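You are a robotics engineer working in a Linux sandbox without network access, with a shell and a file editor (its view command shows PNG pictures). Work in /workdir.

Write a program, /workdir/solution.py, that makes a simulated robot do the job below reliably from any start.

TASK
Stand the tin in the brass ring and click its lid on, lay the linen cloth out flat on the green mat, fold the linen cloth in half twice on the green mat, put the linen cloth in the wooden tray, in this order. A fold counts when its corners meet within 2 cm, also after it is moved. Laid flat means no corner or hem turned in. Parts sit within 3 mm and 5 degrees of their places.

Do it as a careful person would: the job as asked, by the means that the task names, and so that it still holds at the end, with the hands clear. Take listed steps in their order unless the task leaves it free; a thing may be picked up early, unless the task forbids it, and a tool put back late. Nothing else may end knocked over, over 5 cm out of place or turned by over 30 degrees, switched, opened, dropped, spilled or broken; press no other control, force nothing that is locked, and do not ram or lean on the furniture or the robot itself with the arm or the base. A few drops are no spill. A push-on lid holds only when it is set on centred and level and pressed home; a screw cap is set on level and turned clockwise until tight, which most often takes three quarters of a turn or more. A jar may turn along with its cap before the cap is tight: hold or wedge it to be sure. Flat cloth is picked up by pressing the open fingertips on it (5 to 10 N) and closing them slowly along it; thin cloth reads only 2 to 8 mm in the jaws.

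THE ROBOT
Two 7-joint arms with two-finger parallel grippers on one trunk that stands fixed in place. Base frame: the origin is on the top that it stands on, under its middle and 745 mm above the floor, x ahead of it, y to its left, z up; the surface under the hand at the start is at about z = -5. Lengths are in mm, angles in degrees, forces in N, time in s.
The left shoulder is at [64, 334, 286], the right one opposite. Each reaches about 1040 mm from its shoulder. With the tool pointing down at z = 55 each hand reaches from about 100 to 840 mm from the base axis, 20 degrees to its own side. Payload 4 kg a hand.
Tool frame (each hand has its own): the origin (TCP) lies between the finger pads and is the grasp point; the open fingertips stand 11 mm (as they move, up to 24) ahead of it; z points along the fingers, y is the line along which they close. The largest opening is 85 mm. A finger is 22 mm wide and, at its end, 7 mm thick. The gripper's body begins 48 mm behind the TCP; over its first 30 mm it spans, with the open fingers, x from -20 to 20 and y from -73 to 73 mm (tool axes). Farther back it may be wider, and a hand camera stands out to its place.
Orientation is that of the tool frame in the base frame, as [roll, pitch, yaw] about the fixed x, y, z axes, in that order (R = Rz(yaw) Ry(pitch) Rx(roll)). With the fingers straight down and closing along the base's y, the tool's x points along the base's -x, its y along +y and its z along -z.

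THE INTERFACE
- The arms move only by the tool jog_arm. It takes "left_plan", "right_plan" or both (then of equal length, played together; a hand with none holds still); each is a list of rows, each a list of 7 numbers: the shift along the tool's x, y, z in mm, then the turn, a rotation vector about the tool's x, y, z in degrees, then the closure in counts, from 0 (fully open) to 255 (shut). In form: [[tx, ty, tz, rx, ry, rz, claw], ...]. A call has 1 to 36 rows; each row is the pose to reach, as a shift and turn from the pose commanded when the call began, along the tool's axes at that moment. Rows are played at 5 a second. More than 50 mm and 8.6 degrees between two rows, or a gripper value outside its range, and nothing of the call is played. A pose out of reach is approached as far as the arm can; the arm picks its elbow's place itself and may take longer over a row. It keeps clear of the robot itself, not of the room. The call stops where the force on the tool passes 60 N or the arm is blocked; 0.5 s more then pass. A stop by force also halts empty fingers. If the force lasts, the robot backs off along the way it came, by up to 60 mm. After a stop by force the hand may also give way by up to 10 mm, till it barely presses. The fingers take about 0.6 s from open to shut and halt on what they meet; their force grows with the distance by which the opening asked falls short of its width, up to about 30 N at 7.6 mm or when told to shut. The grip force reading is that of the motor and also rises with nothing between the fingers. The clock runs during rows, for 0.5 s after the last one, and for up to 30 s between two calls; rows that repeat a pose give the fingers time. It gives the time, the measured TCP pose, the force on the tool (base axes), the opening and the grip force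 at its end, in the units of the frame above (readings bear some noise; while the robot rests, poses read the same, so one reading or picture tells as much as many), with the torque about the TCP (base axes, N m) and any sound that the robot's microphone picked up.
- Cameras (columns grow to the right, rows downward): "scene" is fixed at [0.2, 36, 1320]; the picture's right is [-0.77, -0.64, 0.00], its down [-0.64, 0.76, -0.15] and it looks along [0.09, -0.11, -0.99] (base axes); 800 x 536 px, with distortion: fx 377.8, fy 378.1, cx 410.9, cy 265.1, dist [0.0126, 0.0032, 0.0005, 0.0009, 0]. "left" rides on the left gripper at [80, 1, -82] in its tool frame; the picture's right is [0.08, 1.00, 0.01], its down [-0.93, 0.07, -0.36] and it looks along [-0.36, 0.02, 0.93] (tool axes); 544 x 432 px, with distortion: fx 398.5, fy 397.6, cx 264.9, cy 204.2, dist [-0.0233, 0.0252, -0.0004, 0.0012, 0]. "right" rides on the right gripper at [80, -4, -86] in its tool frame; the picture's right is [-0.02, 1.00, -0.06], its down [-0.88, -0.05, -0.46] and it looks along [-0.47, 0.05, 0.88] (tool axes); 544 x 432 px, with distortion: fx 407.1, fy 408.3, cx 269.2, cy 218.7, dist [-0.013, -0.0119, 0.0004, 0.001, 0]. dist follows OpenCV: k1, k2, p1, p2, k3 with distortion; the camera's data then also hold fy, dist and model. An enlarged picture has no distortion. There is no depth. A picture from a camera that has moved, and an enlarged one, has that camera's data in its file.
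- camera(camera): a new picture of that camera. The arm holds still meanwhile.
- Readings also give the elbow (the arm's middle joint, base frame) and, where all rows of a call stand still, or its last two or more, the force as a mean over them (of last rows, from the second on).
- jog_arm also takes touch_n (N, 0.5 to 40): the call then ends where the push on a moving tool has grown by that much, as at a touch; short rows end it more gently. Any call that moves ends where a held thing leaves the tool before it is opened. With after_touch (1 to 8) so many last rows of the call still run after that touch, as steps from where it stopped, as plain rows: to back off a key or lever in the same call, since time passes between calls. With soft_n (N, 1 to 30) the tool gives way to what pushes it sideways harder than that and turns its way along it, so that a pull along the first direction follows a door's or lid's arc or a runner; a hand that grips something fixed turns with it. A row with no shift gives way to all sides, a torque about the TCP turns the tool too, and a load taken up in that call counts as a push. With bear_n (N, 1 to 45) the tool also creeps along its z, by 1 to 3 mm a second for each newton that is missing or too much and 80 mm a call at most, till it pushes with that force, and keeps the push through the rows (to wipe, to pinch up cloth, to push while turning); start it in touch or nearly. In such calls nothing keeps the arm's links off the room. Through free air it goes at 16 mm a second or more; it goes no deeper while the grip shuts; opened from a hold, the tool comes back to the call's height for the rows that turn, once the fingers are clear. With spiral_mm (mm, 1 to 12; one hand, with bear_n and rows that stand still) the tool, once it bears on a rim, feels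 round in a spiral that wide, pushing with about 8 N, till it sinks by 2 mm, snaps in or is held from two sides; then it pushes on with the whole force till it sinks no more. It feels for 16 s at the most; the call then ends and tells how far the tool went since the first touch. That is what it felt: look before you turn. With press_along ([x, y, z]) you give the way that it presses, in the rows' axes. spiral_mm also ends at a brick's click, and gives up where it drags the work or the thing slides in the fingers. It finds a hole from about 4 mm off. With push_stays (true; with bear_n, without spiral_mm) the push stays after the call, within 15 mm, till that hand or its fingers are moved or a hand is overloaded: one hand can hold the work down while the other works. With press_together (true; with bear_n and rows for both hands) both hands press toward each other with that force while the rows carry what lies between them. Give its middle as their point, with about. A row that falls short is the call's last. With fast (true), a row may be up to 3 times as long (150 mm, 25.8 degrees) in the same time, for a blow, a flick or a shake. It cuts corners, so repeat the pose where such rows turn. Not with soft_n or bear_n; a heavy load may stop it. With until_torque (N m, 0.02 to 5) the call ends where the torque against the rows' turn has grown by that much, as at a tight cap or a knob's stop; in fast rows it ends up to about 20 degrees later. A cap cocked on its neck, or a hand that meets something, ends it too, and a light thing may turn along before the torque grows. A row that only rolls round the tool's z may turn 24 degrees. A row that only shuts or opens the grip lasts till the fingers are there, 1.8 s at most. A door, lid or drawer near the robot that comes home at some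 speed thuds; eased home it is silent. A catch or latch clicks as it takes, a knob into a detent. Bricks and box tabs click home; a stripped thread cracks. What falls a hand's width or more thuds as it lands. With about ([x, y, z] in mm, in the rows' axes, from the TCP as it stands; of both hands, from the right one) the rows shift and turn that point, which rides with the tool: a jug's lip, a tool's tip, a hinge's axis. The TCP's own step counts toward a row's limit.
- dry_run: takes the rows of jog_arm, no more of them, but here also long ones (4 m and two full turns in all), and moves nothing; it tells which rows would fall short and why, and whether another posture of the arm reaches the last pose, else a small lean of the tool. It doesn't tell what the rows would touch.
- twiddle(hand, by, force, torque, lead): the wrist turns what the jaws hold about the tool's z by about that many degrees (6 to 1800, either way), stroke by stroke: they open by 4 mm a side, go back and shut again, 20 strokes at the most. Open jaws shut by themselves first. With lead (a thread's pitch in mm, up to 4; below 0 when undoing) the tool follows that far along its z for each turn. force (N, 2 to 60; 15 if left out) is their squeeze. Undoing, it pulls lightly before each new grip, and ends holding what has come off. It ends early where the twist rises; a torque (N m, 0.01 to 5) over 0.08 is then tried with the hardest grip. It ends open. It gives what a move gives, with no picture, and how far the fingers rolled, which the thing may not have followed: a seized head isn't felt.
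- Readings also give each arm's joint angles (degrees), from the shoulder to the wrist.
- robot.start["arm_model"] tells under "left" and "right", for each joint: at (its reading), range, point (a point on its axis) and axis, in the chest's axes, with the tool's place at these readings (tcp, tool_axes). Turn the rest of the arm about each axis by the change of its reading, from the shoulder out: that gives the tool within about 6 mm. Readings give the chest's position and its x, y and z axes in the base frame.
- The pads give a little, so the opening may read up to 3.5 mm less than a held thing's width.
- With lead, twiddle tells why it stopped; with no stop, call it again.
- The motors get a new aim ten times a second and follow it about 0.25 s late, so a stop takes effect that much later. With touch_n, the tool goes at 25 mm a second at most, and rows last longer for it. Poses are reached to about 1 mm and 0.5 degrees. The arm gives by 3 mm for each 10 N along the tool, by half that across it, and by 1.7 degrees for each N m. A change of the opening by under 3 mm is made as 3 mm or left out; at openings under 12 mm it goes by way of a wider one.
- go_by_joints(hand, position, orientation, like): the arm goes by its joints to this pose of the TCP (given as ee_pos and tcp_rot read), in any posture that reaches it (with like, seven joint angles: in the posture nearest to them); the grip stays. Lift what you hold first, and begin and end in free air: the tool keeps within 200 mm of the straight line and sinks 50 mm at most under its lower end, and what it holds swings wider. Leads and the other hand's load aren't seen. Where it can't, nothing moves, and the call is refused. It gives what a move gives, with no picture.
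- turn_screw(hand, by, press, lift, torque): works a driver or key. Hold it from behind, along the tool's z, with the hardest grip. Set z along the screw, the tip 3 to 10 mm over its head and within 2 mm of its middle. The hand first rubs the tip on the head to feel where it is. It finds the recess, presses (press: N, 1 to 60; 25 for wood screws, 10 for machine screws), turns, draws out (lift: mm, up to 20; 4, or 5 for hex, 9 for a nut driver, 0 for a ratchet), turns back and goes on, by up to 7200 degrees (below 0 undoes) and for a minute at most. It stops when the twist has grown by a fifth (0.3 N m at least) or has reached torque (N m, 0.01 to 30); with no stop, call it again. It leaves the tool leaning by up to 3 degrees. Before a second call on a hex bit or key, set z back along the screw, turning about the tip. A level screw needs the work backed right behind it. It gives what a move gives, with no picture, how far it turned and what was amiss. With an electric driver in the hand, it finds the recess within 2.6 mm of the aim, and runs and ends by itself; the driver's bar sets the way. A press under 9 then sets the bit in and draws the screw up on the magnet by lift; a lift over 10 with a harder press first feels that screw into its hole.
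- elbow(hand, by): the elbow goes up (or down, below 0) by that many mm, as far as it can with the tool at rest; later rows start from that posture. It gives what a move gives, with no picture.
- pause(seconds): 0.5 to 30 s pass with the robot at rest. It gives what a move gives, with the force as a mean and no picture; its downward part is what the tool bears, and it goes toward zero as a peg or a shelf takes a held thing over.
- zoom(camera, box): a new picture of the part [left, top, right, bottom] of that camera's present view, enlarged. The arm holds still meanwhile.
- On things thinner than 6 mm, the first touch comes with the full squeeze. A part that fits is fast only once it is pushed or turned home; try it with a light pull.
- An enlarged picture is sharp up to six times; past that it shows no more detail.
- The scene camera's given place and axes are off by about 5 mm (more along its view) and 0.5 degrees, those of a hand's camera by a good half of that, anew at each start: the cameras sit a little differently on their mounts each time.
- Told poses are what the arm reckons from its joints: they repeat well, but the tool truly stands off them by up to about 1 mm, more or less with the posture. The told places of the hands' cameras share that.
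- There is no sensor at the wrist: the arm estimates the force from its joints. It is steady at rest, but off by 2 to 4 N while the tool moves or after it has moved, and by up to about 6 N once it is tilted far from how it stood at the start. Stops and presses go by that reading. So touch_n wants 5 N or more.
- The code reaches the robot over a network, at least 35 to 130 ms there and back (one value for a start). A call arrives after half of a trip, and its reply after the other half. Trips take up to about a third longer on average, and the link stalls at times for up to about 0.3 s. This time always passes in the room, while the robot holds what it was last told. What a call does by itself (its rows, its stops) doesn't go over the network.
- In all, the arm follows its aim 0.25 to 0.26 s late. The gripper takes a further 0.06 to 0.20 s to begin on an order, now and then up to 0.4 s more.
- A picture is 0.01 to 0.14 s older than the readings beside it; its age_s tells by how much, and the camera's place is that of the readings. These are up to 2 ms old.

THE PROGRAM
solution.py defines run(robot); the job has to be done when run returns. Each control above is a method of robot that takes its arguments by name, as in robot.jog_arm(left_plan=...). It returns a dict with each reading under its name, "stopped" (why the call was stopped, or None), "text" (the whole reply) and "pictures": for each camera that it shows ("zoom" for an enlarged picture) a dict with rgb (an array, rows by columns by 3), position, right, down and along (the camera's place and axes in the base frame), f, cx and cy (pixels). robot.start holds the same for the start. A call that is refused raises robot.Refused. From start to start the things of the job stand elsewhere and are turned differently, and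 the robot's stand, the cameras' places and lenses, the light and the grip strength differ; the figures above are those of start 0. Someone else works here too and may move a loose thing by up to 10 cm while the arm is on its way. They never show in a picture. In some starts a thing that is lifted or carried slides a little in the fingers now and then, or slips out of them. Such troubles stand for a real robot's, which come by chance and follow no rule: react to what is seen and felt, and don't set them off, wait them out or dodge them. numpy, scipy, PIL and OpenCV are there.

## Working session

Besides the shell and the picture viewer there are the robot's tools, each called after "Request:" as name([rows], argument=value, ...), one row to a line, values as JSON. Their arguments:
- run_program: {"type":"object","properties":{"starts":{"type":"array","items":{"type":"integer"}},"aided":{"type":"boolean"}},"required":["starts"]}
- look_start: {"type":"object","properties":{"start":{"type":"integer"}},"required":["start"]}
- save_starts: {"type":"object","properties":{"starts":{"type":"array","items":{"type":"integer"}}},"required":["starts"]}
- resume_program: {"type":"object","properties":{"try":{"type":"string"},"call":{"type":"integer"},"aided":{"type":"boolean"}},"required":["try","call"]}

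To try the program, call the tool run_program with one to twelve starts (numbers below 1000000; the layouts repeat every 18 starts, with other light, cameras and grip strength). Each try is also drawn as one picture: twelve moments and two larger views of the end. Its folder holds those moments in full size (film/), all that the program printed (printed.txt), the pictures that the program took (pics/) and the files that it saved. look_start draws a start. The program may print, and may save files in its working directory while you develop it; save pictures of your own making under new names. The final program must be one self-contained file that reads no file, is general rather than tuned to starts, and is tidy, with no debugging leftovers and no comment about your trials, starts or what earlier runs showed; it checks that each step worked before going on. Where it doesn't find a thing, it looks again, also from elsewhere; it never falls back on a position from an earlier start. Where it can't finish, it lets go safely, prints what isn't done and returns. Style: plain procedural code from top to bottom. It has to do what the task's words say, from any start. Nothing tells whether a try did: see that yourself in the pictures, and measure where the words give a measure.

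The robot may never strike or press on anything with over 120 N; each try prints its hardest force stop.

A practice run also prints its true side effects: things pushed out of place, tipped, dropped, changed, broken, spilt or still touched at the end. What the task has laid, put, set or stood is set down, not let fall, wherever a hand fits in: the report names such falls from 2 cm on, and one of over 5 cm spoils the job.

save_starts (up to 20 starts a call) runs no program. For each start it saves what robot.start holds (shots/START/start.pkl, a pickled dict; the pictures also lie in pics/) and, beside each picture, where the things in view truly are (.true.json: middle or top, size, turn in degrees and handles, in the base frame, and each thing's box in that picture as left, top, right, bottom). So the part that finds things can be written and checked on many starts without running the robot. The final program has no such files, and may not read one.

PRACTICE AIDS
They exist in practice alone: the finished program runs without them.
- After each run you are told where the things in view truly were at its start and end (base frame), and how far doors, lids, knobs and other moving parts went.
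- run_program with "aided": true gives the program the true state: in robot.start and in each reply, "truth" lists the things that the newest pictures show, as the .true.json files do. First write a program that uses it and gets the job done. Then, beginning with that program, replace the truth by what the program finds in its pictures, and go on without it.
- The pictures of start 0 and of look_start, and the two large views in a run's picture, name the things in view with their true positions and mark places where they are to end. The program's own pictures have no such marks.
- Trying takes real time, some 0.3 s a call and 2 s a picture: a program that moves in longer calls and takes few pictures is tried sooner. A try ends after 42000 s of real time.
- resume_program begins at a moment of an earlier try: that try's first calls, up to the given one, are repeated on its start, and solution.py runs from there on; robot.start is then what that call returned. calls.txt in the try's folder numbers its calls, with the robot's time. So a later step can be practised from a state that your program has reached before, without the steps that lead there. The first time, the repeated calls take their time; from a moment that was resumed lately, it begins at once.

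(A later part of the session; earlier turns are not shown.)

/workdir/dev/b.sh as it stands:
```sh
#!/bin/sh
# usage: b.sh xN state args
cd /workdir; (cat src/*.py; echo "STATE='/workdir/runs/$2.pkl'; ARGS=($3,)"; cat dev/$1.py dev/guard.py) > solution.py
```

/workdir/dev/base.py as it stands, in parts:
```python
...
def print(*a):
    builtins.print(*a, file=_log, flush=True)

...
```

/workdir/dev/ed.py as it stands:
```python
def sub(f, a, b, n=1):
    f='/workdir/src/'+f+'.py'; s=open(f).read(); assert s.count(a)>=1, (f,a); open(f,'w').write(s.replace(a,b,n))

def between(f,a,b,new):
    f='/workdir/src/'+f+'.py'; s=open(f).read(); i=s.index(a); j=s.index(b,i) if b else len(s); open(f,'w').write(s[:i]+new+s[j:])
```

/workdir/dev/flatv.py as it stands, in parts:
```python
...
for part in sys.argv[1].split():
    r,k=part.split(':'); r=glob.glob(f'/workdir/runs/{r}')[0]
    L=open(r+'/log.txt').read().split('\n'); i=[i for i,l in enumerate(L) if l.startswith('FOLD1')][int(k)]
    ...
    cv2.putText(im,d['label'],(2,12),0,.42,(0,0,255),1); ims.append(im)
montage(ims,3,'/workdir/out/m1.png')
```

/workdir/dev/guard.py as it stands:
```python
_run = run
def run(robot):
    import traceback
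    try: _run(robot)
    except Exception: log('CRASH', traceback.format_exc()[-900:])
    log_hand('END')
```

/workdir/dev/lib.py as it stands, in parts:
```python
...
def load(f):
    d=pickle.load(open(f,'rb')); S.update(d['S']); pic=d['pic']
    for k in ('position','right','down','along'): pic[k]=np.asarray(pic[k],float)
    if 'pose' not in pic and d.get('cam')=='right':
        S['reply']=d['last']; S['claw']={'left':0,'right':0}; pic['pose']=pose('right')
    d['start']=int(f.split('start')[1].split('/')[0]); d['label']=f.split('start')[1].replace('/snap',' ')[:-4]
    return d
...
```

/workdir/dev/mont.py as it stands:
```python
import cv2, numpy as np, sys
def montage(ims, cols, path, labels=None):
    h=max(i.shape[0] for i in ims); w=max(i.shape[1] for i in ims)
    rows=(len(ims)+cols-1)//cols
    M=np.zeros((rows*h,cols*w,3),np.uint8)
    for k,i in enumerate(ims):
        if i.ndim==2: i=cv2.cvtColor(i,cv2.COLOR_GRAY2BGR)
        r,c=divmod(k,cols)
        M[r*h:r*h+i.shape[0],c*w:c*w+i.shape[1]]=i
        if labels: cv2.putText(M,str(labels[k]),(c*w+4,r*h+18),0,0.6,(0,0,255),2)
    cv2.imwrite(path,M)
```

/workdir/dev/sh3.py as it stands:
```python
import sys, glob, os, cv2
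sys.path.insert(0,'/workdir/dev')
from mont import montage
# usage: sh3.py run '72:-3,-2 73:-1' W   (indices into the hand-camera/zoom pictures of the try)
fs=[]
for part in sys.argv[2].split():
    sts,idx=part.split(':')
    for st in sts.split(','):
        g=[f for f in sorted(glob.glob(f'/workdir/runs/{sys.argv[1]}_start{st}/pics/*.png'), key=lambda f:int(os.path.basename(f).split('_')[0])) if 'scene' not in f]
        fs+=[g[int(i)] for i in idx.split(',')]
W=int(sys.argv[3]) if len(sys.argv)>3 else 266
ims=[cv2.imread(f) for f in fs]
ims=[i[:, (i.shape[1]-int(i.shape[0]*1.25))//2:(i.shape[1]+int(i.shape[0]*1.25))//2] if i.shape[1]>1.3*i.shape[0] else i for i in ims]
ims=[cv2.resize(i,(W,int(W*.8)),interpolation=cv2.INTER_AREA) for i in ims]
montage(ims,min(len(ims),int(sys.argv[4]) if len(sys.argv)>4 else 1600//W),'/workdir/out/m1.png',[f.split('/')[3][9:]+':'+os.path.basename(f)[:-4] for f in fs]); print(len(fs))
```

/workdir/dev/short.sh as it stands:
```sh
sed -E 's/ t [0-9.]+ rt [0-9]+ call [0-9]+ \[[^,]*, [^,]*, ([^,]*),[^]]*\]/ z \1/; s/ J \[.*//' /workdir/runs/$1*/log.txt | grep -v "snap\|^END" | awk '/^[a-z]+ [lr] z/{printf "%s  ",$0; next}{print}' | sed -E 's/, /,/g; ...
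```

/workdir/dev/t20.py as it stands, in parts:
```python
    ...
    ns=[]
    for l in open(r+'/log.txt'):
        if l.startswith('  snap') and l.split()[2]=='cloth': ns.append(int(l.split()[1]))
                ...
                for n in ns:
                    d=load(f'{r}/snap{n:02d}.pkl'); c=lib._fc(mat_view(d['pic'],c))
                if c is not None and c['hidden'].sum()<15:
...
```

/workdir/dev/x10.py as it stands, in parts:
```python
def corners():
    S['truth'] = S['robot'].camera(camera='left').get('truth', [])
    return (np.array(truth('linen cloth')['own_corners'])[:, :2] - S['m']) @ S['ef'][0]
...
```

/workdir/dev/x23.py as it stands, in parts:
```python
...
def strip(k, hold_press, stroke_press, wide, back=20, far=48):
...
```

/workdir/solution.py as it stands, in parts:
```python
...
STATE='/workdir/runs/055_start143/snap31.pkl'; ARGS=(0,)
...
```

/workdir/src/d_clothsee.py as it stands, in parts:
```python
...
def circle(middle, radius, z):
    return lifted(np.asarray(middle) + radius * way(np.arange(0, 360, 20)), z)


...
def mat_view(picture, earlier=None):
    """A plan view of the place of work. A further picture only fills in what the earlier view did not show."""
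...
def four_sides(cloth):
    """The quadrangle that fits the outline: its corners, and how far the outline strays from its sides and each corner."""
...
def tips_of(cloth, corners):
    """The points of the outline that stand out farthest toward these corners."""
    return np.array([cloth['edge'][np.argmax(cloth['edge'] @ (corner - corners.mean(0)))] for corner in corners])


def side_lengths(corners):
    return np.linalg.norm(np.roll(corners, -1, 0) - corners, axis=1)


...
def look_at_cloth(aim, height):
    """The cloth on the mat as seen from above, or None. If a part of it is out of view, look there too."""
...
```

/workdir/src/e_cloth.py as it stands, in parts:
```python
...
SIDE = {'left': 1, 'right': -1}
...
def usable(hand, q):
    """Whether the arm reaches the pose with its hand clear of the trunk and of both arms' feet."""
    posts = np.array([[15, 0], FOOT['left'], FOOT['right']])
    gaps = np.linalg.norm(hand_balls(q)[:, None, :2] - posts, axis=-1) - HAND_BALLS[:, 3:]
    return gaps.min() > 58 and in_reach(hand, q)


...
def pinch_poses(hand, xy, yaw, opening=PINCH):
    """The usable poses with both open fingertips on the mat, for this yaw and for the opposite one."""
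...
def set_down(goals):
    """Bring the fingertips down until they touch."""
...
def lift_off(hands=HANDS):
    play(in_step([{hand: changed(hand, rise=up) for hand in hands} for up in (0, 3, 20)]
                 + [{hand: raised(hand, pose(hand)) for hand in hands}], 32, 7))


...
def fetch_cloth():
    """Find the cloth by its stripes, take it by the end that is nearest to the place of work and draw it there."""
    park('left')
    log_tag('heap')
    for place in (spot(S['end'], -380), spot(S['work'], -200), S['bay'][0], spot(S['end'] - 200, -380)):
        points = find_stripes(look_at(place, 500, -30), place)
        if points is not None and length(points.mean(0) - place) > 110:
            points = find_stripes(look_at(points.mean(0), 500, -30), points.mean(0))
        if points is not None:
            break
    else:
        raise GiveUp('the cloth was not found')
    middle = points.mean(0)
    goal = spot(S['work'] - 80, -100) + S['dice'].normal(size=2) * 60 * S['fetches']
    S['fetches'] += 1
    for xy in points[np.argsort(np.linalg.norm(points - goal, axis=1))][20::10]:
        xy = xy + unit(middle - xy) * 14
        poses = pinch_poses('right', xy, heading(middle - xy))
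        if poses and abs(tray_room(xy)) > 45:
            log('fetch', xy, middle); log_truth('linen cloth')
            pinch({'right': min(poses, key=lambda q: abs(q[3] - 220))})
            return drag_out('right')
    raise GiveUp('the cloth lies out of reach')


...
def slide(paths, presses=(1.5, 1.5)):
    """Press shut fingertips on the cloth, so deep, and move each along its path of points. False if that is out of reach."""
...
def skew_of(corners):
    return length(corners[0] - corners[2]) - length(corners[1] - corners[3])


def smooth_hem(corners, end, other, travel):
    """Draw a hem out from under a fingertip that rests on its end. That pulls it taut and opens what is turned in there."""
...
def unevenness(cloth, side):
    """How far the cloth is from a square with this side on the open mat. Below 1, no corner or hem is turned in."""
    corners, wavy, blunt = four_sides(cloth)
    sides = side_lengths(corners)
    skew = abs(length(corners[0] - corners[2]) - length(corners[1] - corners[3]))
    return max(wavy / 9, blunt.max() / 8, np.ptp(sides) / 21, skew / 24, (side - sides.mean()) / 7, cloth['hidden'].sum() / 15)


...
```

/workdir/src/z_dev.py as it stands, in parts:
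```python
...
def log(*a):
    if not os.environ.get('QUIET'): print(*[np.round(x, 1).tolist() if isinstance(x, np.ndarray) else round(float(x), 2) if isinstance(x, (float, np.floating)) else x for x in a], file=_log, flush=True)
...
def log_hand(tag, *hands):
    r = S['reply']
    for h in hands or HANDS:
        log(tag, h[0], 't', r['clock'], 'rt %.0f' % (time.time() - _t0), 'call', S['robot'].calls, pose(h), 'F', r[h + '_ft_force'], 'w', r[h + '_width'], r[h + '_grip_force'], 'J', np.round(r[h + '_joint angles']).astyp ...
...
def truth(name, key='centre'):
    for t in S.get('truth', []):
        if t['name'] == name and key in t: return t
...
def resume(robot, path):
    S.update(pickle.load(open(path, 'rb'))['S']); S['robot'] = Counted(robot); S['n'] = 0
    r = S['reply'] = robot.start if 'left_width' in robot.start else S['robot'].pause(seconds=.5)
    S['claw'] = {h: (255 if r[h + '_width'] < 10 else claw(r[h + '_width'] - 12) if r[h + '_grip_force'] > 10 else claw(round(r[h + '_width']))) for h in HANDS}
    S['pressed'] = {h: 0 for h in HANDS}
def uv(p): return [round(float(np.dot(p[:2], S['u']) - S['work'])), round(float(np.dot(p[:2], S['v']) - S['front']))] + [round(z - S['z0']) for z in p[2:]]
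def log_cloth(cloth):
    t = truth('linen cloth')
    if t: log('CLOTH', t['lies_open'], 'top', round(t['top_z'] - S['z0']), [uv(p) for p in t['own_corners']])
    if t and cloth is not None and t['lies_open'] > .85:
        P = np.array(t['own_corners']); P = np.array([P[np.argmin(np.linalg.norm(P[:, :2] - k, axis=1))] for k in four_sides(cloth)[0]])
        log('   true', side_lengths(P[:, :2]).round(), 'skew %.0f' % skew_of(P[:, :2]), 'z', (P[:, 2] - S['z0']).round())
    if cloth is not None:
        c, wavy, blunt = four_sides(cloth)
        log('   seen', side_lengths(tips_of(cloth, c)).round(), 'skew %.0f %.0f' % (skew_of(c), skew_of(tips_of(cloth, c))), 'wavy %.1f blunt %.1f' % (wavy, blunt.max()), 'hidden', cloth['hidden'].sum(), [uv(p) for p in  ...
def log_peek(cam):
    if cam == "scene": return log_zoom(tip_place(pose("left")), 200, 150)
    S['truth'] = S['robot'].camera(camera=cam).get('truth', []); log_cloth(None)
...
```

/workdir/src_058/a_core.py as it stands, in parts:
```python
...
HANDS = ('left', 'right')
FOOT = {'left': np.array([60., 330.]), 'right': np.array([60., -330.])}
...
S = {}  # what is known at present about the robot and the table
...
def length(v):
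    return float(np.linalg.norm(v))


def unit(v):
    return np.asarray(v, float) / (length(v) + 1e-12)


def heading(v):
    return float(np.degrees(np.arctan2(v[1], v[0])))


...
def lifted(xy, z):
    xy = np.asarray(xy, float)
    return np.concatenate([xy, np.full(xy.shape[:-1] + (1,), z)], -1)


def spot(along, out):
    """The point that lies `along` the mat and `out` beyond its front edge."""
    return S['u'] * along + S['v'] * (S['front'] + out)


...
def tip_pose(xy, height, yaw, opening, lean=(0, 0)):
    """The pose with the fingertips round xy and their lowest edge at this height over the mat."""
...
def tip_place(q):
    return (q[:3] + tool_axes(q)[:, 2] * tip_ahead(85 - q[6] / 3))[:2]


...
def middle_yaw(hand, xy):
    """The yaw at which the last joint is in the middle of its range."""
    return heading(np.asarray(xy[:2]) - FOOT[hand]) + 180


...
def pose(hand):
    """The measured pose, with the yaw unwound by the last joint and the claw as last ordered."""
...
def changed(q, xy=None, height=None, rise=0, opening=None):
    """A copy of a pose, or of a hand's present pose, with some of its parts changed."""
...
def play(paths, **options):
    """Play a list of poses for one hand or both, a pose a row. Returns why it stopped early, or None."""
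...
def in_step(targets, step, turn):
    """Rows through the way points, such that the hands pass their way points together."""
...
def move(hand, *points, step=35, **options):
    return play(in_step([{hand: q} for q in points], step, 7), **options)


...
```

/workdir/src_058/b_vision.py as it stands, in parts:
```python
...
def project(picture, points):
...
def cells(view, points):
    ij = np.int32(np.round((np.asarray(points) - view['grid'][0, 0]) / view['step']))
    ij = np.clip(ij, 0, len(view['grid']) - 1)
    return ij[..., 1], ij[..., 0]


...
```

```bash
cd /workdir/dev && cat > fin.sh <<'E'
grep -h "^   true\|^   seen\|^smooth\|^square\|^pull \|^span\|^pressing\|^slid\|MISH\|NOTE\|CRASH\|Error" $1/log.txt | sed 's/\.0//g; s/hidden \([0-9]*\).*/h\1/' | awk '/^pressing|^slid/{i=index($0," F ");j=index($0,"] w");printf "%s%s ",$2,substr($0,i+3,j-i-2);n=1;next} {if(n)print ""; n=0} /^   true/{printf "%s",$0;next} {print}'
E
sh fin.sh ../runs/059_start143
cat > seq.py <<'E'
import os; os.environ['QUIET']='1'
from lib import *
import lib
# seq.py run first:last cols : plan views of the looks at the cloth, with the action before
ims=[]
for part in sys.argv[1].split():
    r,sl=part.split('@'); r=glob.glob(f'/workdir/runs/{r}')[0]; looks=[]; ns=[]; act=''
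    for l in open(r+'/log.txt'):
        if l.startswith(('smooth','square','pull b','pull i','span','FOLD','shake','fetch')): act=l.strip()[:34]
        if l.startswith('  snap') and l.split()[2]=='cloth': ns.append(int(l.split()[1]))
        elif ns: looks.append((ns,act)); ns=[]
    for ns,act in eval(f'looks[{sl}]'):
        v=None
        for n in ns: d=load(f'{r}/snap{n:02d}.pkl'); v=mat_view(d['pic'],v)
        W=int(sys.argv[3]); t=np.linspace(-225,225,W); c=spot(S['work'],-185); grid=c+t[None,:,None]*-S['u']+t[:,None,None]*-S['v']
        im=np.exp(v['colour'][cells(v,grid)])-8; im=np.uint8(np.clip((np.maximum(im,0)/np.percentile(im,97,axis=(0,1)))**1.6*250,0,255))[...,::-1].copy(); T=truth('linen cloth')
        for p in (T['own_corners'] if T else []): cv2.circle(im,(int((225-(p[:2]-c)@S['u'])*W/450),int((225-(p[:2]-c)@S['v'])*W/450)),2,(0,0,255),1)
        cv2.putText(im,d['label']+' '+act,(2,12),0,.42,(0,0,255),1); ims.append(im)
montage(ims,int(sys.argv[2]),'/workdir/out/m1.png')
E
python3 seq.py '059*@:' 4 400
```

```text
   true [304, 311, 326, 328] skew 48 z [5, 0, 4, 2]   seen [316, 331, 332, 332] skew 25 27 wavy 6.6 blunt 12.7 h0
smooth [164, -373] [187, -46] 28
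r[-0.8, -0.7, 1.4] l[-3, 0.9, 14.2] r[-1.7, -0.5, 1.2] l[-4.2, -1.5, 13] 
   true [316, 307, 320, 333] skew 44 z [2, 0, 4, 2]   seen [324, 328, 327, 336] skew 24 28 wavy 8.8 blunt 13 h0
smooth [176, -355] [185, -18] 28
r[-3.3, 0.2, 3.4] l[-3.8, 1.2, 15.2] r[-0.9, 1, 1.6] l[-3.6, -0.5, 13.2] 
   true [317, 308, 320, 333] skew 44 z [1, 0, 4, 2]   seen [309, 329, 325, 337] skew 16 20 wavy 8.5 blunt 12.8 h206
pull back [171, -303] [-128, -331] -24.32
l[0.4, -1.2, 4.6] r[-3.6, -0.3, 7.8] l[1.5, 0.7, 4.8] r[-1.2, -0.6, 7.8] 
   true [315, 311, 326, 329] skew 44 z [1, 0, 4, 2]   seen [322, 331, 332, 330] skew 24 27 wavy 6.5 blunt 11.9 h0
smooth [174, -349] [166, -18] 28
l[-0.2, -1.3, 1.4] r[-3.1, -1.9, 10.3] l[1.8, 0.1, 1.5] r[-4.5, -1.6, 11.6] 
   true [317, 308, 320, 332] skew 45 z [2, 0, 4, 2]   seen [309, 330, 324, 337] skew 17 20 wavy 9.9 blunt 13.3 h134
   true [317, 308, 320, 332] skew 45 z [2, 0, 4, 2]   seen [309, 329, 326, 335] skew 17 20 wavy 10 blunt 13.8 h137
smooth [185, -325] [162, 3] 28
l[-0.8, 0.3, 1.6] r[-2.5, -1.8, 8.7] l[1.4, -1.2, 1.5] r[-4.5, -1.8, 10.1] 
   true [317, 307, 319, 332] skew 46 z [0, 0, 4, 2]   seen [282, 328, 326, 340] skew -7 3 wavy 10.2 blunt 14.2 h255
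pull back [162, -288] [-120, -331] -32.36
l[0.5, -1.5, 5.8] r[-1, -1.1, 8.9] l[1.4, 0.2, 5] r[-1, 1.9, 8] 
   true [316, 311, 326, 329] skew 44 z [1, 0, 4, 2]   seen [315, 330, 332, 334] skew 23 25 wavy 8.2 blunt 12.9 h64
square 22.61
l[-1.9, 0.3, 13] r[-4, -2.3, 10.3] l[3.8, -2.7, 11.3] r[-4.8, 1.1, 9.5] 
   true [319, 315, 326, 335] skew 36 z [2, 0, 4, 3]   seen [316, 337, 331, 338] skew 13 18 wavy 10.6 blunt 12.5 h71
```

View /workdir/out/m1.png

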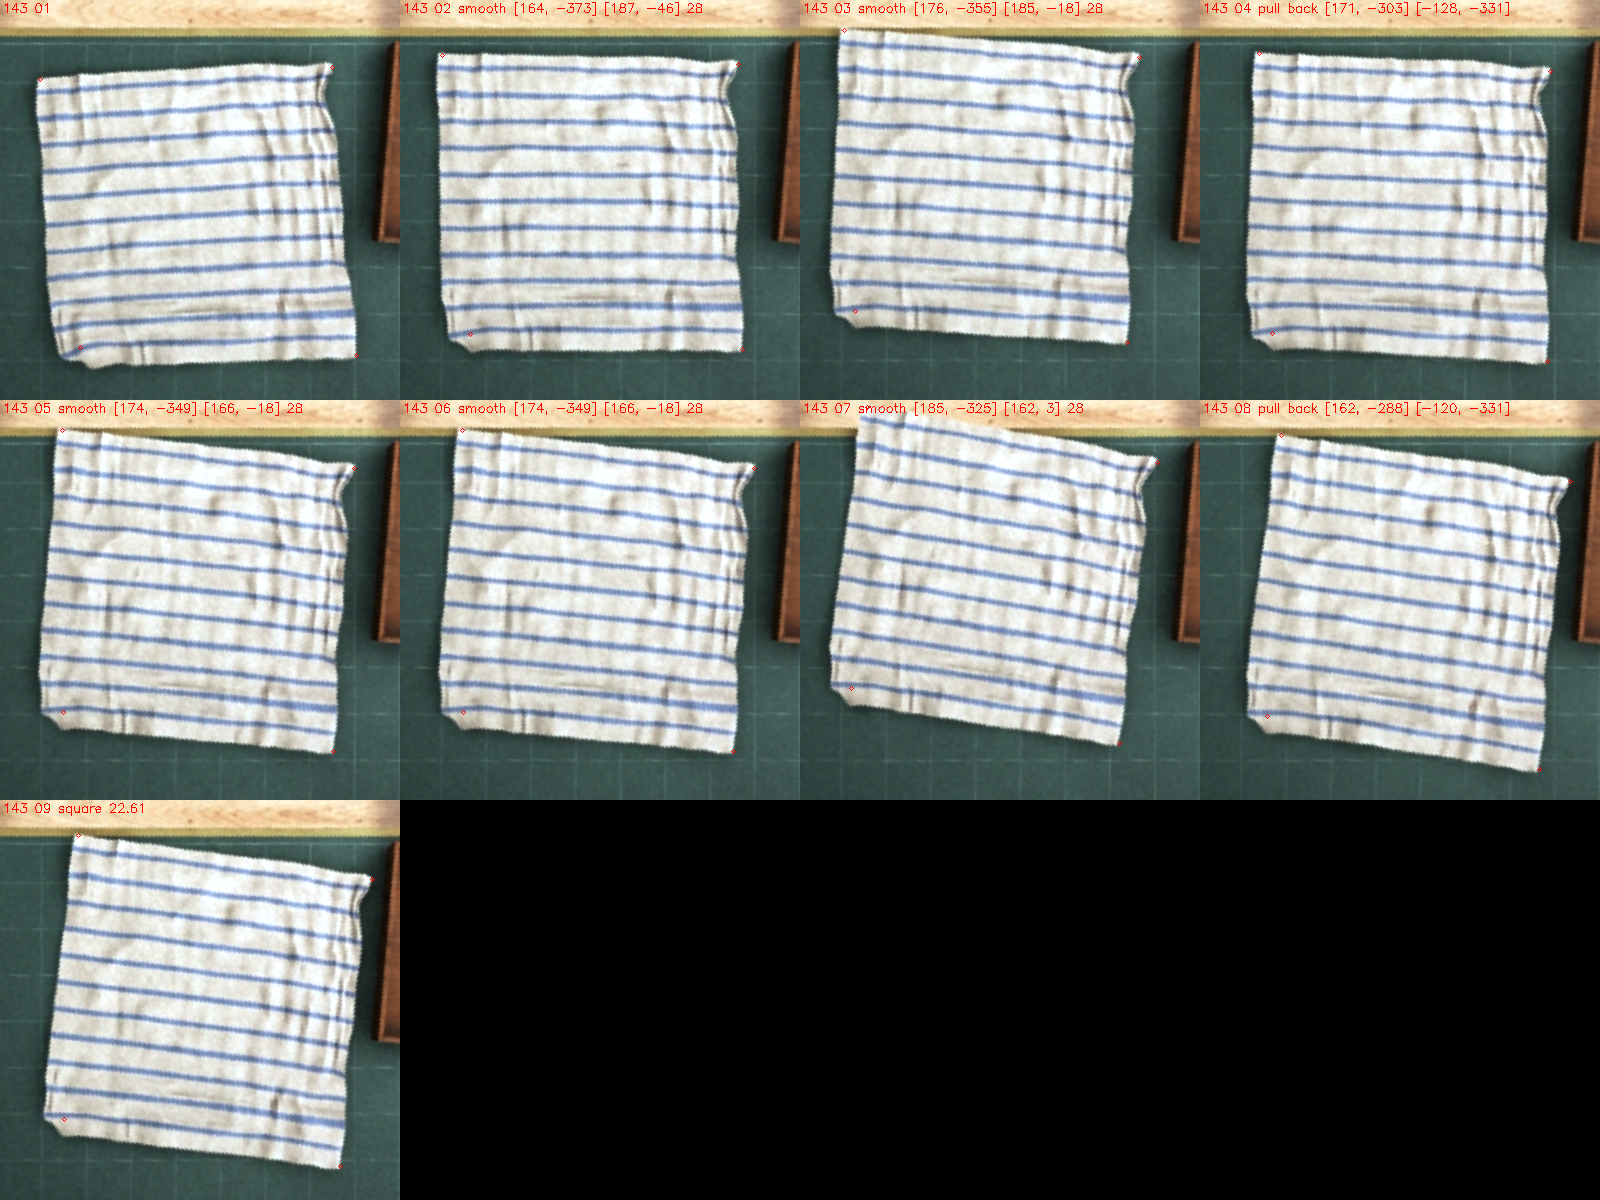

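```bash
cd /workdir/dev && cat > t22.py <<'E'
import os; os.environ['QUIET']='1'
from lib import *
F=pickle.load(open('flats.pkl','rb')); last=None
for f in F:
    if f['run']!=last:
        print('\n'+f['run'].split('start')[1],end=': '); last=f['run']; acts={}; a=''
        for l in open(last+'/log.txt'):
            if l.startswith('span'): a=l.split()[2]
            if l.startswith('stroke'): a='s'
            if l.startswith('  snap'): acts[int(l.split()[1])]=a
    if acts[f['ns'][0]]=='s': continue
    c,w,b=four_sides(f); t=tips_of(f,c); h=side_lengths(t); k=b.argmax(); d=c[k]-c.mean(0)
    print('%s%d b%d%s h%d k%d |'%(acts[f['ns'][0]],f['open']*100,b.max(),('F' if d@f['v']>0 else 'R')*int(b.max()>6),h.min()-300,abs(skew_of(t))),end=' ')
E
python3 t22.py
```

```text
101: O100 b5 h34 k5 | 
102: O98 b12F h30 k5 | I98 b10F h30 k9 | O99 b8F h26 k7 | O99 b7F h27 k8 | O98 b6R h28 k8 | 
107: O99 b6R h22 k6 | 
90: O95 b4 h12 k3 | I98 b4 h27 k6 | O99 b5 h31 k5 | I99 b3 h30 k0 | O100 b3 h35 k0 | I99 b9R h29 k12 | O94 b4 h9 k10 | O97 b17R h15 k25 | I91 b3 h-17 k36 | I97 b4 h19 k12 | O90 b6F h0 k4 | O98 b5 h30 k9 | I98 b5 h28 k6 | O98 b4 h32 k9 | I91 b3 h-1 k31 | O100 b14R h17 k20 | I91 b14R h-6 k11 | 
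91: O98 b11R h16 k27 | O99 b13R h20 k26 | I96 b10R h6 k21 | I98 b7F h29 k13 | 
92: O93 b9F h13 k5 | I93 b7F h16 k4 | I93 b7F h17 k1 | O95 b6F h22 k4 | 
93: O98 b7F h22 k4 | 
94: O96 b5 h21 k10 | 
95: O96 b4 h27 k10 | 
96: I96 b6F h21 k2 | 
97: I97 b11R h17 k15 | I97 b12R h20 k19 | O97 b11R h13 k14 | O99 b12R h13 k13 | I97 b8F h12 k1 | 
99: O90 b23R h-29 k38 | I96 b7F h23 k6 | 
108: I98 b10F h33 k16 | I98 b10F h29 k14 | O100 b8F h30 k10 | O100 b11R h31 k13 | 
110: I98 b10R h28 k21 | O100 b9R h27 k13 | O100 b13F h18 k22 | I94 b14F h17 k26 | I100 b13F h14 k17 | I96 b7R h14 k33 | O99 b9R h17 k16 | 
111: O94 b7R h19 k17 | I93 b6R h22 k0 | I93 b18R h-6 k51 | I92 b5 h2 k42 | O90 b6F h-1 k1 | 
114: I94 b8R h0 k6 | 
116: O95 b17R h2 k24 | O96 b18R h2 k25 | O94 b20R h0 k26 | I96 b20F h-1 k26 | I96 b21F h5 k31 | I97 b21F h4 k31 | 
118: I90 b19F h-13 k15 | I93 b6R h10 k21 | I97 b5 h20 k16 | 
121: O90 b5 h19 k15 | I91 b4 h17 k10 | I96 b4 h24 k17 | 
122: O96 b4 h17 k12 | I96 b4 h20 k8 | 
123: O99 b2 h32 k2 | I98 b2 h35 k1 | 
124: 
125: O99 b17F h16 k19 | I92 b18F h-24 k4 | O98 b14R h16 k17 | O99 b11R h27 k17 | I99 b11R h23 k13 | I99 b11F h26 k18 | I100 b11F h24 k16 | O93 b11F h5 k15 | 
126: O89 b12R h-1 k44 | O99 b10R h6 k20 | I94 b11F h2 k28 | I91 b13F h1 k30 | 
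128: I90 b4 h-20 k11 | I98 b4 h21 k6 | I97 b13R h12 k20 | I93 b6R h3 k18 | O91 b6R h-16 k10 | I96 b16F h14 k19 | 
129: O96 b12F h21 k4 | I95 b11F h14 k7 | O93 b13F h-5 k15 | I91 b14F h1 k11 | O97 b8F h25 k8 | O95 b15F h15 k19 | I96 b14F h16 k17 | O97 b10R h20 k22 | 
132: O90 b5 h16 k5 | I95 b4 h18 k7 | I90 b6R h7 k30 | I92 b7R h14 k34 | I94 b11R h17 k34 | O95 b7R h18 k27 | 
133: O94 b8R h9 k31 | I93 b6R h9 k18 | I95 b7R h18 k18 | 
136: I98 b5 h29 k12 | O99 b7F h27 k1 | 
138: O95 b6F h20 k24 | O90 b16F h-11 k35 | O97 b11R h24 k21 | 
140: O95 b6F h24 k14 | O96 b11F h22 k2 | I90 b9F h-17 k25 | O94 b12R h16 k14 | O93 b11R h-11 k13 | O89 b2 h-2 k11 | 
141: O89 b29F h-31 k49 | O90 b4 h0 k5 | O91 b13F h-10 k8 | I95 b5 h11 k15 | O94 b10R h5 k4 | O96 b15F h5 k4 | 
142: O91 b10F h-15 k39 | I100 b2 h33 k10 | I95 b4 h7 k8 | I89 b7F h3 k17 | I94 b13R h7 k0 | O94 b3 h21 k11 | 
143: O94 b8F h25 k13 | O97 b6F h26 k7 | I98 b13R h11 k23 | I97 b13R h15 k26 | O98 b13F h22 k6 | I90 b11F h-6 k13 | O91 b12F h-14 k25 | O96 b9F h12 k4 | O96 b7F h19 k6 | I96 b7F h10 k9 | I97 b13R h7 k22 | O100 b9F h30 k8 | O99 b7R h30 k8 | O95 b12F h21 k0 | I94 b15R h-15 k16 | O97 b6R h23 k0 | 
```

```bash
cd /workdir/dev && cat > p1.py <<'E'
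from ed import sub, between
between('e_cloth','def slide(paths','def pull_back','''def slide(*paths):
    """Set shut fingertips on the cloth and move each along its path of (xy, depth of press). False if out of reach."""
    def ways(hand, path):
        for yaw in heading(S['u']) + 90 * np.arange(-2, 3):
            for slant in sorted(range(-24, 25, 3), key=abs):
                poses = [tip_pose(xy, -press, yaw, 0, unit(path[0][0] - FOOT[hand]) * slant)
                         for xy, press in [(path[0][0], 0), *path]]
                if all(usable(hand, changed(q, rise=up)) for q in poses for up in (0, 40)):
                    yield poses
                    break

    plans = [dict(zip(hands, both)) for hands in permutations(HANDS) for both in product(*map(ways, hands, paths))]
    plans = [plan for plan in plans if len(plan) == 1 or all(map(arms_apart, plan['left'], plan['right']))]
    if not plans:
        log('NOTE unreachable')
        return False
    plan = min(plans, key=lambda plan: sum(length(q[4:6]) + abs(q[3] - middle_yaw(hand, q)) / 30 - SIDE[hand] * q[1] / 50
                                           for hand in plan for q in plan[hand]))
    set_down({hand: path[0] for hand, path in plan.items()})
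    level = {hand: pose(hand)[2] - path[0][2] for hand, path in plan.items()}
    stopped = play(in_step([{hand: changed(path[k + 1], rise=level[hand]) for hand, path in plan.items()}
                            for k in (0, *range(len(paths[0])))], 7, 7))
    log_hand('slid', *plan)
    lift_off(plan)
    return not stopped


def drawing(xy, shift, press=1.5):
    return [(xy, press), (xy + shift, press)]


''')
between('e_cloth',"    return any(slide([(left","\n\ndef pull_in","""    return any(slide(drawing(left, shift + (aside + 2) * S['u']), drawing(right, shift + (aside - 2) * S['u']))
               for aside in (0, -10, -20))
""")
between('e_cloth',"    slide([(xy, xy - 110","\n\ndef skew_of","""    slide(*(drawing(xy, -110 * S['v']) for xy in ((left, right) if length(left - right) > 190 else [band.mean(0)])))
""")
between('e_cloth','def smooth_hem(','def unevenness(','''def turn_out(cloth, corner):
    """Draw a turned-in corner out from under a fingertip that rests lightly behind it and so catches its tip."""
    crease = min(cloth['edge'], key=lambda xy: length(xy - corner))
    inward = unit(crease - corner + 4 * unit(cloth['middle'] - corner))
    rest = 2 * crease - corner + inward * 16
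    hold, shift = .85 * (rest + inward * 250) + .15 * cloth['middle'], rest - corner + inward * 12
    log('smooth', uv(corner), uv(rest), length(shift))
    return slide([(rest, press) for press in (.3, .3, .3, -20, -20)],
                 [(hold + shift * share, 5) for share in (0, 1, 1, 1, 0)])


def square_up(corners, skew):
    """Draw the ends of the shorter diagonal apart."""
    a, b = corners[[1, 3]] if skew > 0 else corners[[0, 2]]
    pull = unit(a - b) * (abs(skew) / 4 + 6)
    log('square', skew)
    return slide(drawing(a - unit(pull) * 45, pull, 5), drawing(b + unit(pull) * 45, -pull, 5))


''')
E
python3 p1.py
cat > x24.py <<'E'
def run(robot):
    resume(robot, STATE)
    cloth = look_at_cloth(spot(S['work'], -200), 570)
    for k in range(4):
        c, wavy, blunt = four_sides(cloth)
        if blunt.max() > 6: turn_out(cloth, c[blunt.argmax()])
        elif abs(skew_of(c)) > 6: square_up(c, skew_of(c))
        else:
            fr = c[np.argmax(c @ (S['v'] - S['u']))]; turn_out(cloth, fr - S['v'] * 30 - S['u'] * 6)
        cloth = look_at_cloth(spot(S['work'], -200), 570)
E
sh b.sh x24 055_start143/snap31 0
```

```text
(no output)
```

Request:
resume_program(try="055_start143", call=235, aided=true)

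```text
start 143: the program ran to its end; ended at 688 s after 57 calls; force stops 0; side effects: none; picture: runs/060_start143/film.png
truly, at the start (base frame, mm): wooden tray middle [558.0, -339.0, 8.0], turned 97.0 degrees; wax tin middle [530.0, -347.0, 16.0], turned 97.0 degrees; tin lid middle [529.0, -266.0, 8.0], turned 97.0 degrees; linen cloth middle [250.0, -366.0, 13.0], its own corners [[288.0, -373.0, -3.0], [365.0, -292.0, 9.0], [125.0, -330.0, -3.0], [171.0, -448.0, -3.0]], 29% lying open; wooden tray top [553.0, -303.0, 2.0], turned 97.0 degrees; star block middle [501.0, -634.0, 8.0], turned 142.0 degrees; letter i block middle [409.0, -547.0, 8.0], turned 110.0 degrees; wooden reglet middle [385.0, -665.0, 6.0], turned 86.0 degrees; letter b block middle [437.0, -705.0, 7.0], turned 108.0 degrees; metal furniture bar middle [311.0, -607.0, 6.0], turned 95.0 degrees; spring quoin middle [230.0, -630.0, 12.0], turned 75.0 degrees; type chase middle [454.0, -876.0, 7.0], turned 91.0 degrees; bookplate leaflet middle [182.0, -940.0, 135.0], turned 87.0 degrees
truly, at the end (base frame, mm): wooden tray middle [558.0, -339.0, 8.0], turned 97.0 degrees; wax tin middle [552.0, -444.0, 16.0], turned 98.0 degrees; tin lid middle [552.0, -444.0, 27.0], turned 97.0 degrees; linen cloth middle [465.0, -20.0, -2.0], its own corners [[348.0, -217.0, 1.0], [664.0, -139.0, 0.0], [575.0, 179.0, 2.0], [284.0, 91.0, -3.0]], 94% lying open; green mat top [240.0, 153.0, -4.0], turned 102.0 degrees; wooden tray top [553.0, -303.0, 2.0], turned 97.0 degrees
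```

```bash
cd /workdir/dev && sh fin.sh ../runs/060_start143; python3 seq.py '060*@:' 5 320
```

```text
   true [304, 311, 326, 328] skew 48 z [5, 0, 4, 2]   seen [316, 331, 332, 332] skew 25 27 wavy 6.6 blunt 12.7 h0
smooth [164, -373] [136, -343] 53.44
l[-1, 0, 1.2] r[0.2, -1.3, 11.3] 
   true [310, 312, 299, 310] skew 44 z [5, 0, 4, 2]   seen [318, 333, 305, 311] skew 33 25 wavy 10.1 blunt 9 h0
smooth [133, -354] [122, -318] 49.2
l[-1.2, -0.2, 1.1] r[1.1, -0.1, 8.8] 
   true [296, 311, 321, 304] skew 35 z [5, 0, 4, 2]   seen [302, 332, 312, 303] skew 23 25 wavy 9.6 blunt 5.5 h308
square 23.33
l[3.3, -2.9, 12.7] r[-4, 0.3, 11.4] 
   true [301, 314, 326, 327] skew 19 z [5, 0, 4, 3]   seen [311, 332, 312, 322] skew 10 15 wavy 6.7 blunt 3.4 h323
square 103
l[3, -2.9, 11.8] r[-4.6, 2.3, 10.8] 
   true [304, 315, 325, 330] skew 12 z [5, 0, 4, 3]   seen [314, 336, 310, 326] skew 3 12 wavy 7.7 blunt 3.9 h329
```

View /workdir/out/m1.png

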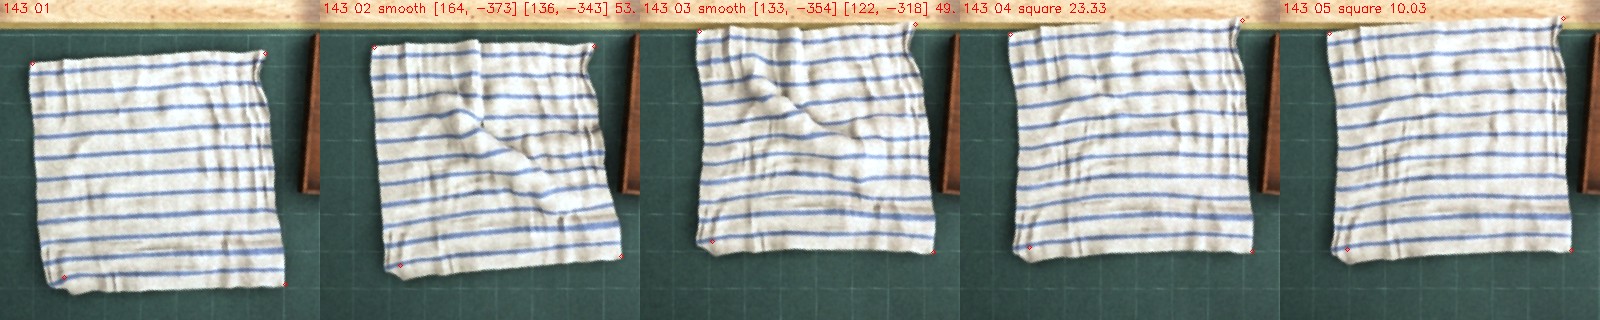

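```bash
cd /workdir/dev && sh short.sh 058 | head -32 | cut -c1-170; ls ../runs/058_start143/pics/*.png | head -12 | xargs -n1 basename | tr '\n' ' '; python3 sh3.py 058 '143:1,2,3,4,5,6,7,8' 400 4
```

```text
CLOTH 0.97 top 13 [[-176,-360,4],[-149,-36,2],[179,-50,5],[135,-350,0]]
STRIP 3 6 0.3 42
down l z 21.2 F [0.0,-0.7,1.5]  down r z 19.9 F [-1.6,-0.8,2.6]  pressed l z 21.2 F [-0.1,-0.8,1.3]  pressed r z 19.6 F [-4.1,-0.7,14.0]  CLOTH 0.97 top 15 [[-176,-359,4]
moved l z 21.1 F [0.4,-1.2,1.2]  moved r z 19.7 F [-4.1,2.4,14.8]  CLOTH 0.96 top 12 [[-178,-352,4],[-159,-30,2],[171,-42,5],[148,-364,0]]
moved l z 21.3 F [0.8,-1.2,1.5]  moved r z 19.6 F [-4.4,2.7,13.3]  CLOTH 0.96 top 12 [[-187,-340,4],[-171,-18,2],[160,-30,5],[139,-359,0]]
moved l z 21.2 F [0.6,-1.3,1.5]  moved r z 19.5 F [-5.3,1.9,13.1]  CLOTH 0.95 top 12 [[-202,-326,4],[-185,-2,2],[146,-16,5],[127,-347,-1]]
moved l z 20.9 F [0.1,-1.0,0.8]  moved r z 19.6 F [-3.4,0.7,11.9]  CLOTH 0.92 top 13 [[-207,-316,4],[-201,8,2],[131,-1,5],[110,-323,0]]
CLOTH 0.93 top 13 [[-207,-315,4],[-203,7,2],[128,2,5],[112,-324,0]]
CLOTH 0.93 top 13 [[-207,-315,4],[-203,7,2],[128,2,5],[112,-324,0]]
CLOTH 0.93 top 13 [[-207,-315,4],[-203,7,2],[128,2,5],[112,-324,0]]
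STRIP 1 6 0 42
down l z 20.4 F [0.2,-0.4,4.0]  down r z 21.6 F [-3.3,1.3,3.9]  pressed l z 20.3 F [-0.9,0.7,11.9]  pressed r z 21.7 F [-3.1,1.3,3.9]  CLOTH 0.93 top 13 [[-208,-315,4],[-
moved l z 20.0 F [3.4,-2.9,9.9]  moved r z 21.7 F [-3.2,1.6,3.8]  CLOTH 0.93 top 14 [[-208,-316,4],[-200,10,5],[129,1,5],[117,-328,0]]
moved l z 20.4 F [4.2,-3.3,9.6]  moved r z 21.8 F [-5.0,2.7,4.0]  CLOTH 0.93 top 20 [[-206,-314,4],[-193,9,9],[130,0,5],[120,-331,0]]
moved l z 20.4 F [2.8,-3.4,8.4]  moved r z 21.9 F [-1.8,1.9,1.6]  CLOTH 0.87 top 22 [[-204,-308,4],[-171,-3,0],[132,-9,4],[127,-338,0]]
moved l z 20.3 F [2.5,-2.1,8.6]  moved r z 21.5 F [-1.6,0.1,1.0]  CLOTH 0.85 top 23 [[-195,-316,4],[-146,-5,2],[136,-16,4],[135,-346,0]]
CLOTH 0.84 top 31 [[-194,-318,3],[-144,-6,2],[140,-18,4],[136,-346,0]]
CLOTH 0.84 top 31 [[-194,-318,3],[-144,-6,2],[140,-18,4],[136,-346,0]]
CLOTH 0.84 top 31 [[-194,-318,3],[-144,-6,2],[140,-18,4],[136,-346,0]]
   seen [321.0,334.0,310.0,290.0] wavy 16.7 blunt 3.4 hidden 19 [[152,-28],[140,-349],[-194,-325],[-138,-20]]
278_right.png 279_right.png 288_left.png 290_left.png 292_left.png 294_left.png 296_left.png 298_left.png 304_right.png 305_zoom.png 308_right.png 309_zoom.png 8
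```

View /workdir/out/m1.png

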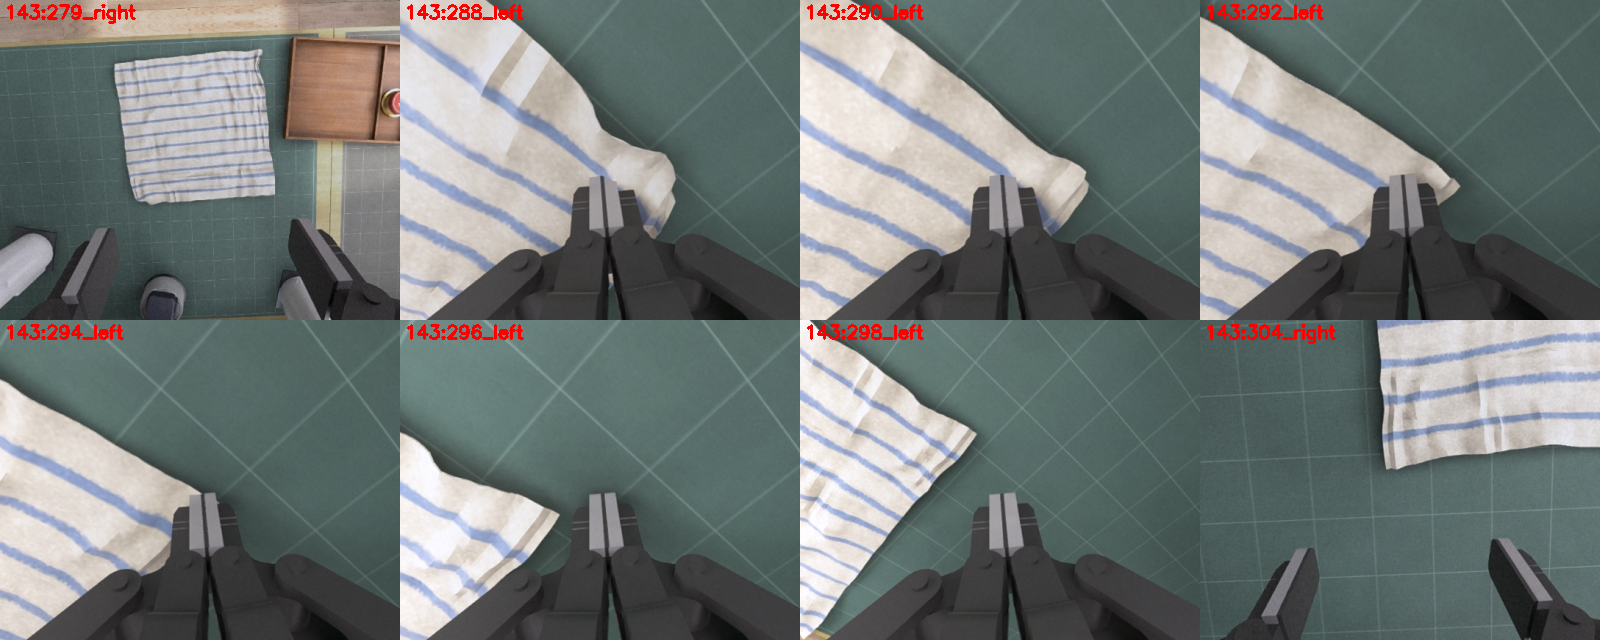

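```bash
cd /workdir/dev && cat > x25.py <<'E'
def tc(): return np.array(truth('linen cloth')['own_corners'])
def peek(h, k):
    px = project(S['robot'].camera(camera=h)['pictures'][h], circle(tip_place(pose(h)), 45, S['z0'])); lo = np.maximum(px.min(0), 0); hi = np.minimum(px.max(0), [540, 430])
    S['truth'] = S['robot'].zoom(camera=h, box=[int(lo[0]), int(lo[1]), int(hi[0]), int(hi[1])]).get('truth', [])
    P = tc(); log('PEEK tip-finger', np.array(uv(P[k])) - uv(lifted(tip_place(pose(h)), S['z0'])), 'sides', side_lengths(P)[[k - 1, k]].round(), 'F', S['reply'][h + '_ft_force'])
def inward_drag(h, k, back, far, press):
    P = tc()[:, :2]; inward = unit(P.mean(0) - P[k])
    q = pinch_poses(h, P[k] + inward * back, heading(inward) + 90, 0)[0]
    log('DRAG', k, back, far, press)
    set_down({h: q}); play({h: [changed(h, rise=-press)] * 3}); peek(h, k)
    for _ in range(2):
        q = changed(h, rise=-S['pressed'][h])
        play({h: [changed(q, q[:2] + inward * d) for d in np.linspace(0, far / 2, 5)]}); peek(h, k)
    move(h, changed(h, rise=30)); peek(h, k)
def run(robot):
    resume(robot, STATE); log_peek('right')
    inward_drag('left', 3, 3, 30, 4)
    inward_drag('left', 3, 0, 20, 4)
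E
sh b.sh x25 055_start143/snap31 0; cat zo.py
```

```text
import sys, glob, os, cv2
sys.path.insert(0,'/workdir/dev')
from mont import montage
fs=sorted(glob.glob(f'/workdir/runs/{sys.argv[1]}*/pics/*zoom.png')); W=int(sys.argv[2])
montage([cv2.resize(cv2.imread(f),(W,W)) for f in fs],min(len(fs),1600//W),'/workdir/out/m1.png')
```

Request:
resume_program(try="055_start143", call=235, aided=true)

```text
start 143: the program ran to its end; ended at 597 s after 33 calls; force stops 0; side effects: none; picture: runs/061_start143/film.png
truly, at the start (base frame, mm): wooden tray middle [558.0, -339.0, 8.0], turned 97.0 degrees; wax tin middle [530.0, -347.0, 16.0], turned 97.0 degrees; tin lid middle [529.0, -266.0, 8.0], turned 97.0 degrees; linen cloth middle [250.0, -366.0, 13.0], its own corners [[288.0, -373.0, -3.0], [365.0, -292.0, 9.0], [125.0, -330.0, -3.0], [171.0, -448.0, -3.0]], 29% lying open; wooden tray top [553.0, -303.0, 2.0], turned 97.0 degrees; star block middle [501.0, -634.0, 8.0], turned 142.0 degrees; letter i block middle [409.0, -547.0, 8.0], turned 110.0 degrees; wooden reglet middle [385.0, -665.0, 6.0], turned 86.0 degrees; letter b block middle [437.0, -705.0, 7.0], turned 108.0 degrees; metal furniture bar middle [311.0, -607.0, 6.0], turned 95.0 degrees; spring quoin middle [230.0, -630.0, 12.0], turned 75.0 degrees; type chase middle [454.0, -876.0, 7.0], turned 91.0 degrees; bookplate leaflet middle [182.0, -940.0, 135.0], turned 87.0 degrees
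truly, at the end (base frame, mm): wooden tray middle [558.0, -339.0, 8.0], turned 97.0 degrees; wax tin middle [552.0, -444.0, 16.0], turned 98.0 degrees; tin lid middle [552.0, -444.0, 27.0], turned 97.0 degrees; linen cloth middle [415.0, -12.0, -2.0], its own corners [[300.0, -218.0, 1.0], [611.0, -125.0, -1.0], [528.0, 193.0, 2.0], [245.0, 77.0, -3.0]], 96% lying open; green mat top [240.0, 153.0, -4.0], turned 102.0 degrees; wooden tray top [553.0, -303.0, 2.0], turned 97.0 degrees
```

```bash
cd /workdir/dev && grep "PEEK\|DRAG\|Err" ../runs/061_start143/log.txt; python3 zo.py 061 260
```

```text
DRAG 3 3 30 4
PEEK tip-finger [-1, -7, -1] sides [309.0, 308.0] F [-0.2, 0.4, 12.5]
PEEK tip-finger [-2, -6, -1] sides [301.0, 298.0] F [-1.5, 2.6, 12.5]
PEEK tip-finger [-1, -7, -1] sides [291.0, 288.0] F [-1.9, 0.9, 12.1]
PEEK tip-finger [13, -23, 0] sides [304.0, 301.0] F [1.1, -1.4, -0.2]
DRAG 3 0 20 4
PEEK tip-finger [1, -3, -1] sides [306.0, 301.0] F [-1.2, 2.2, 12.4]
PEEK tip-finger [0, -4, -1] sides [301.0, 295.0] F [-3.4, 1.9, 11.9]
PEEK tip-finger [1, -3, -1] sides [294.0, 290.0] F [-3.3, 1.9, 12.1]
PEEK tip-finger [13, -18, 0] sides [306.0, 300.0] F [0.7, -0.1, 0.6]
```

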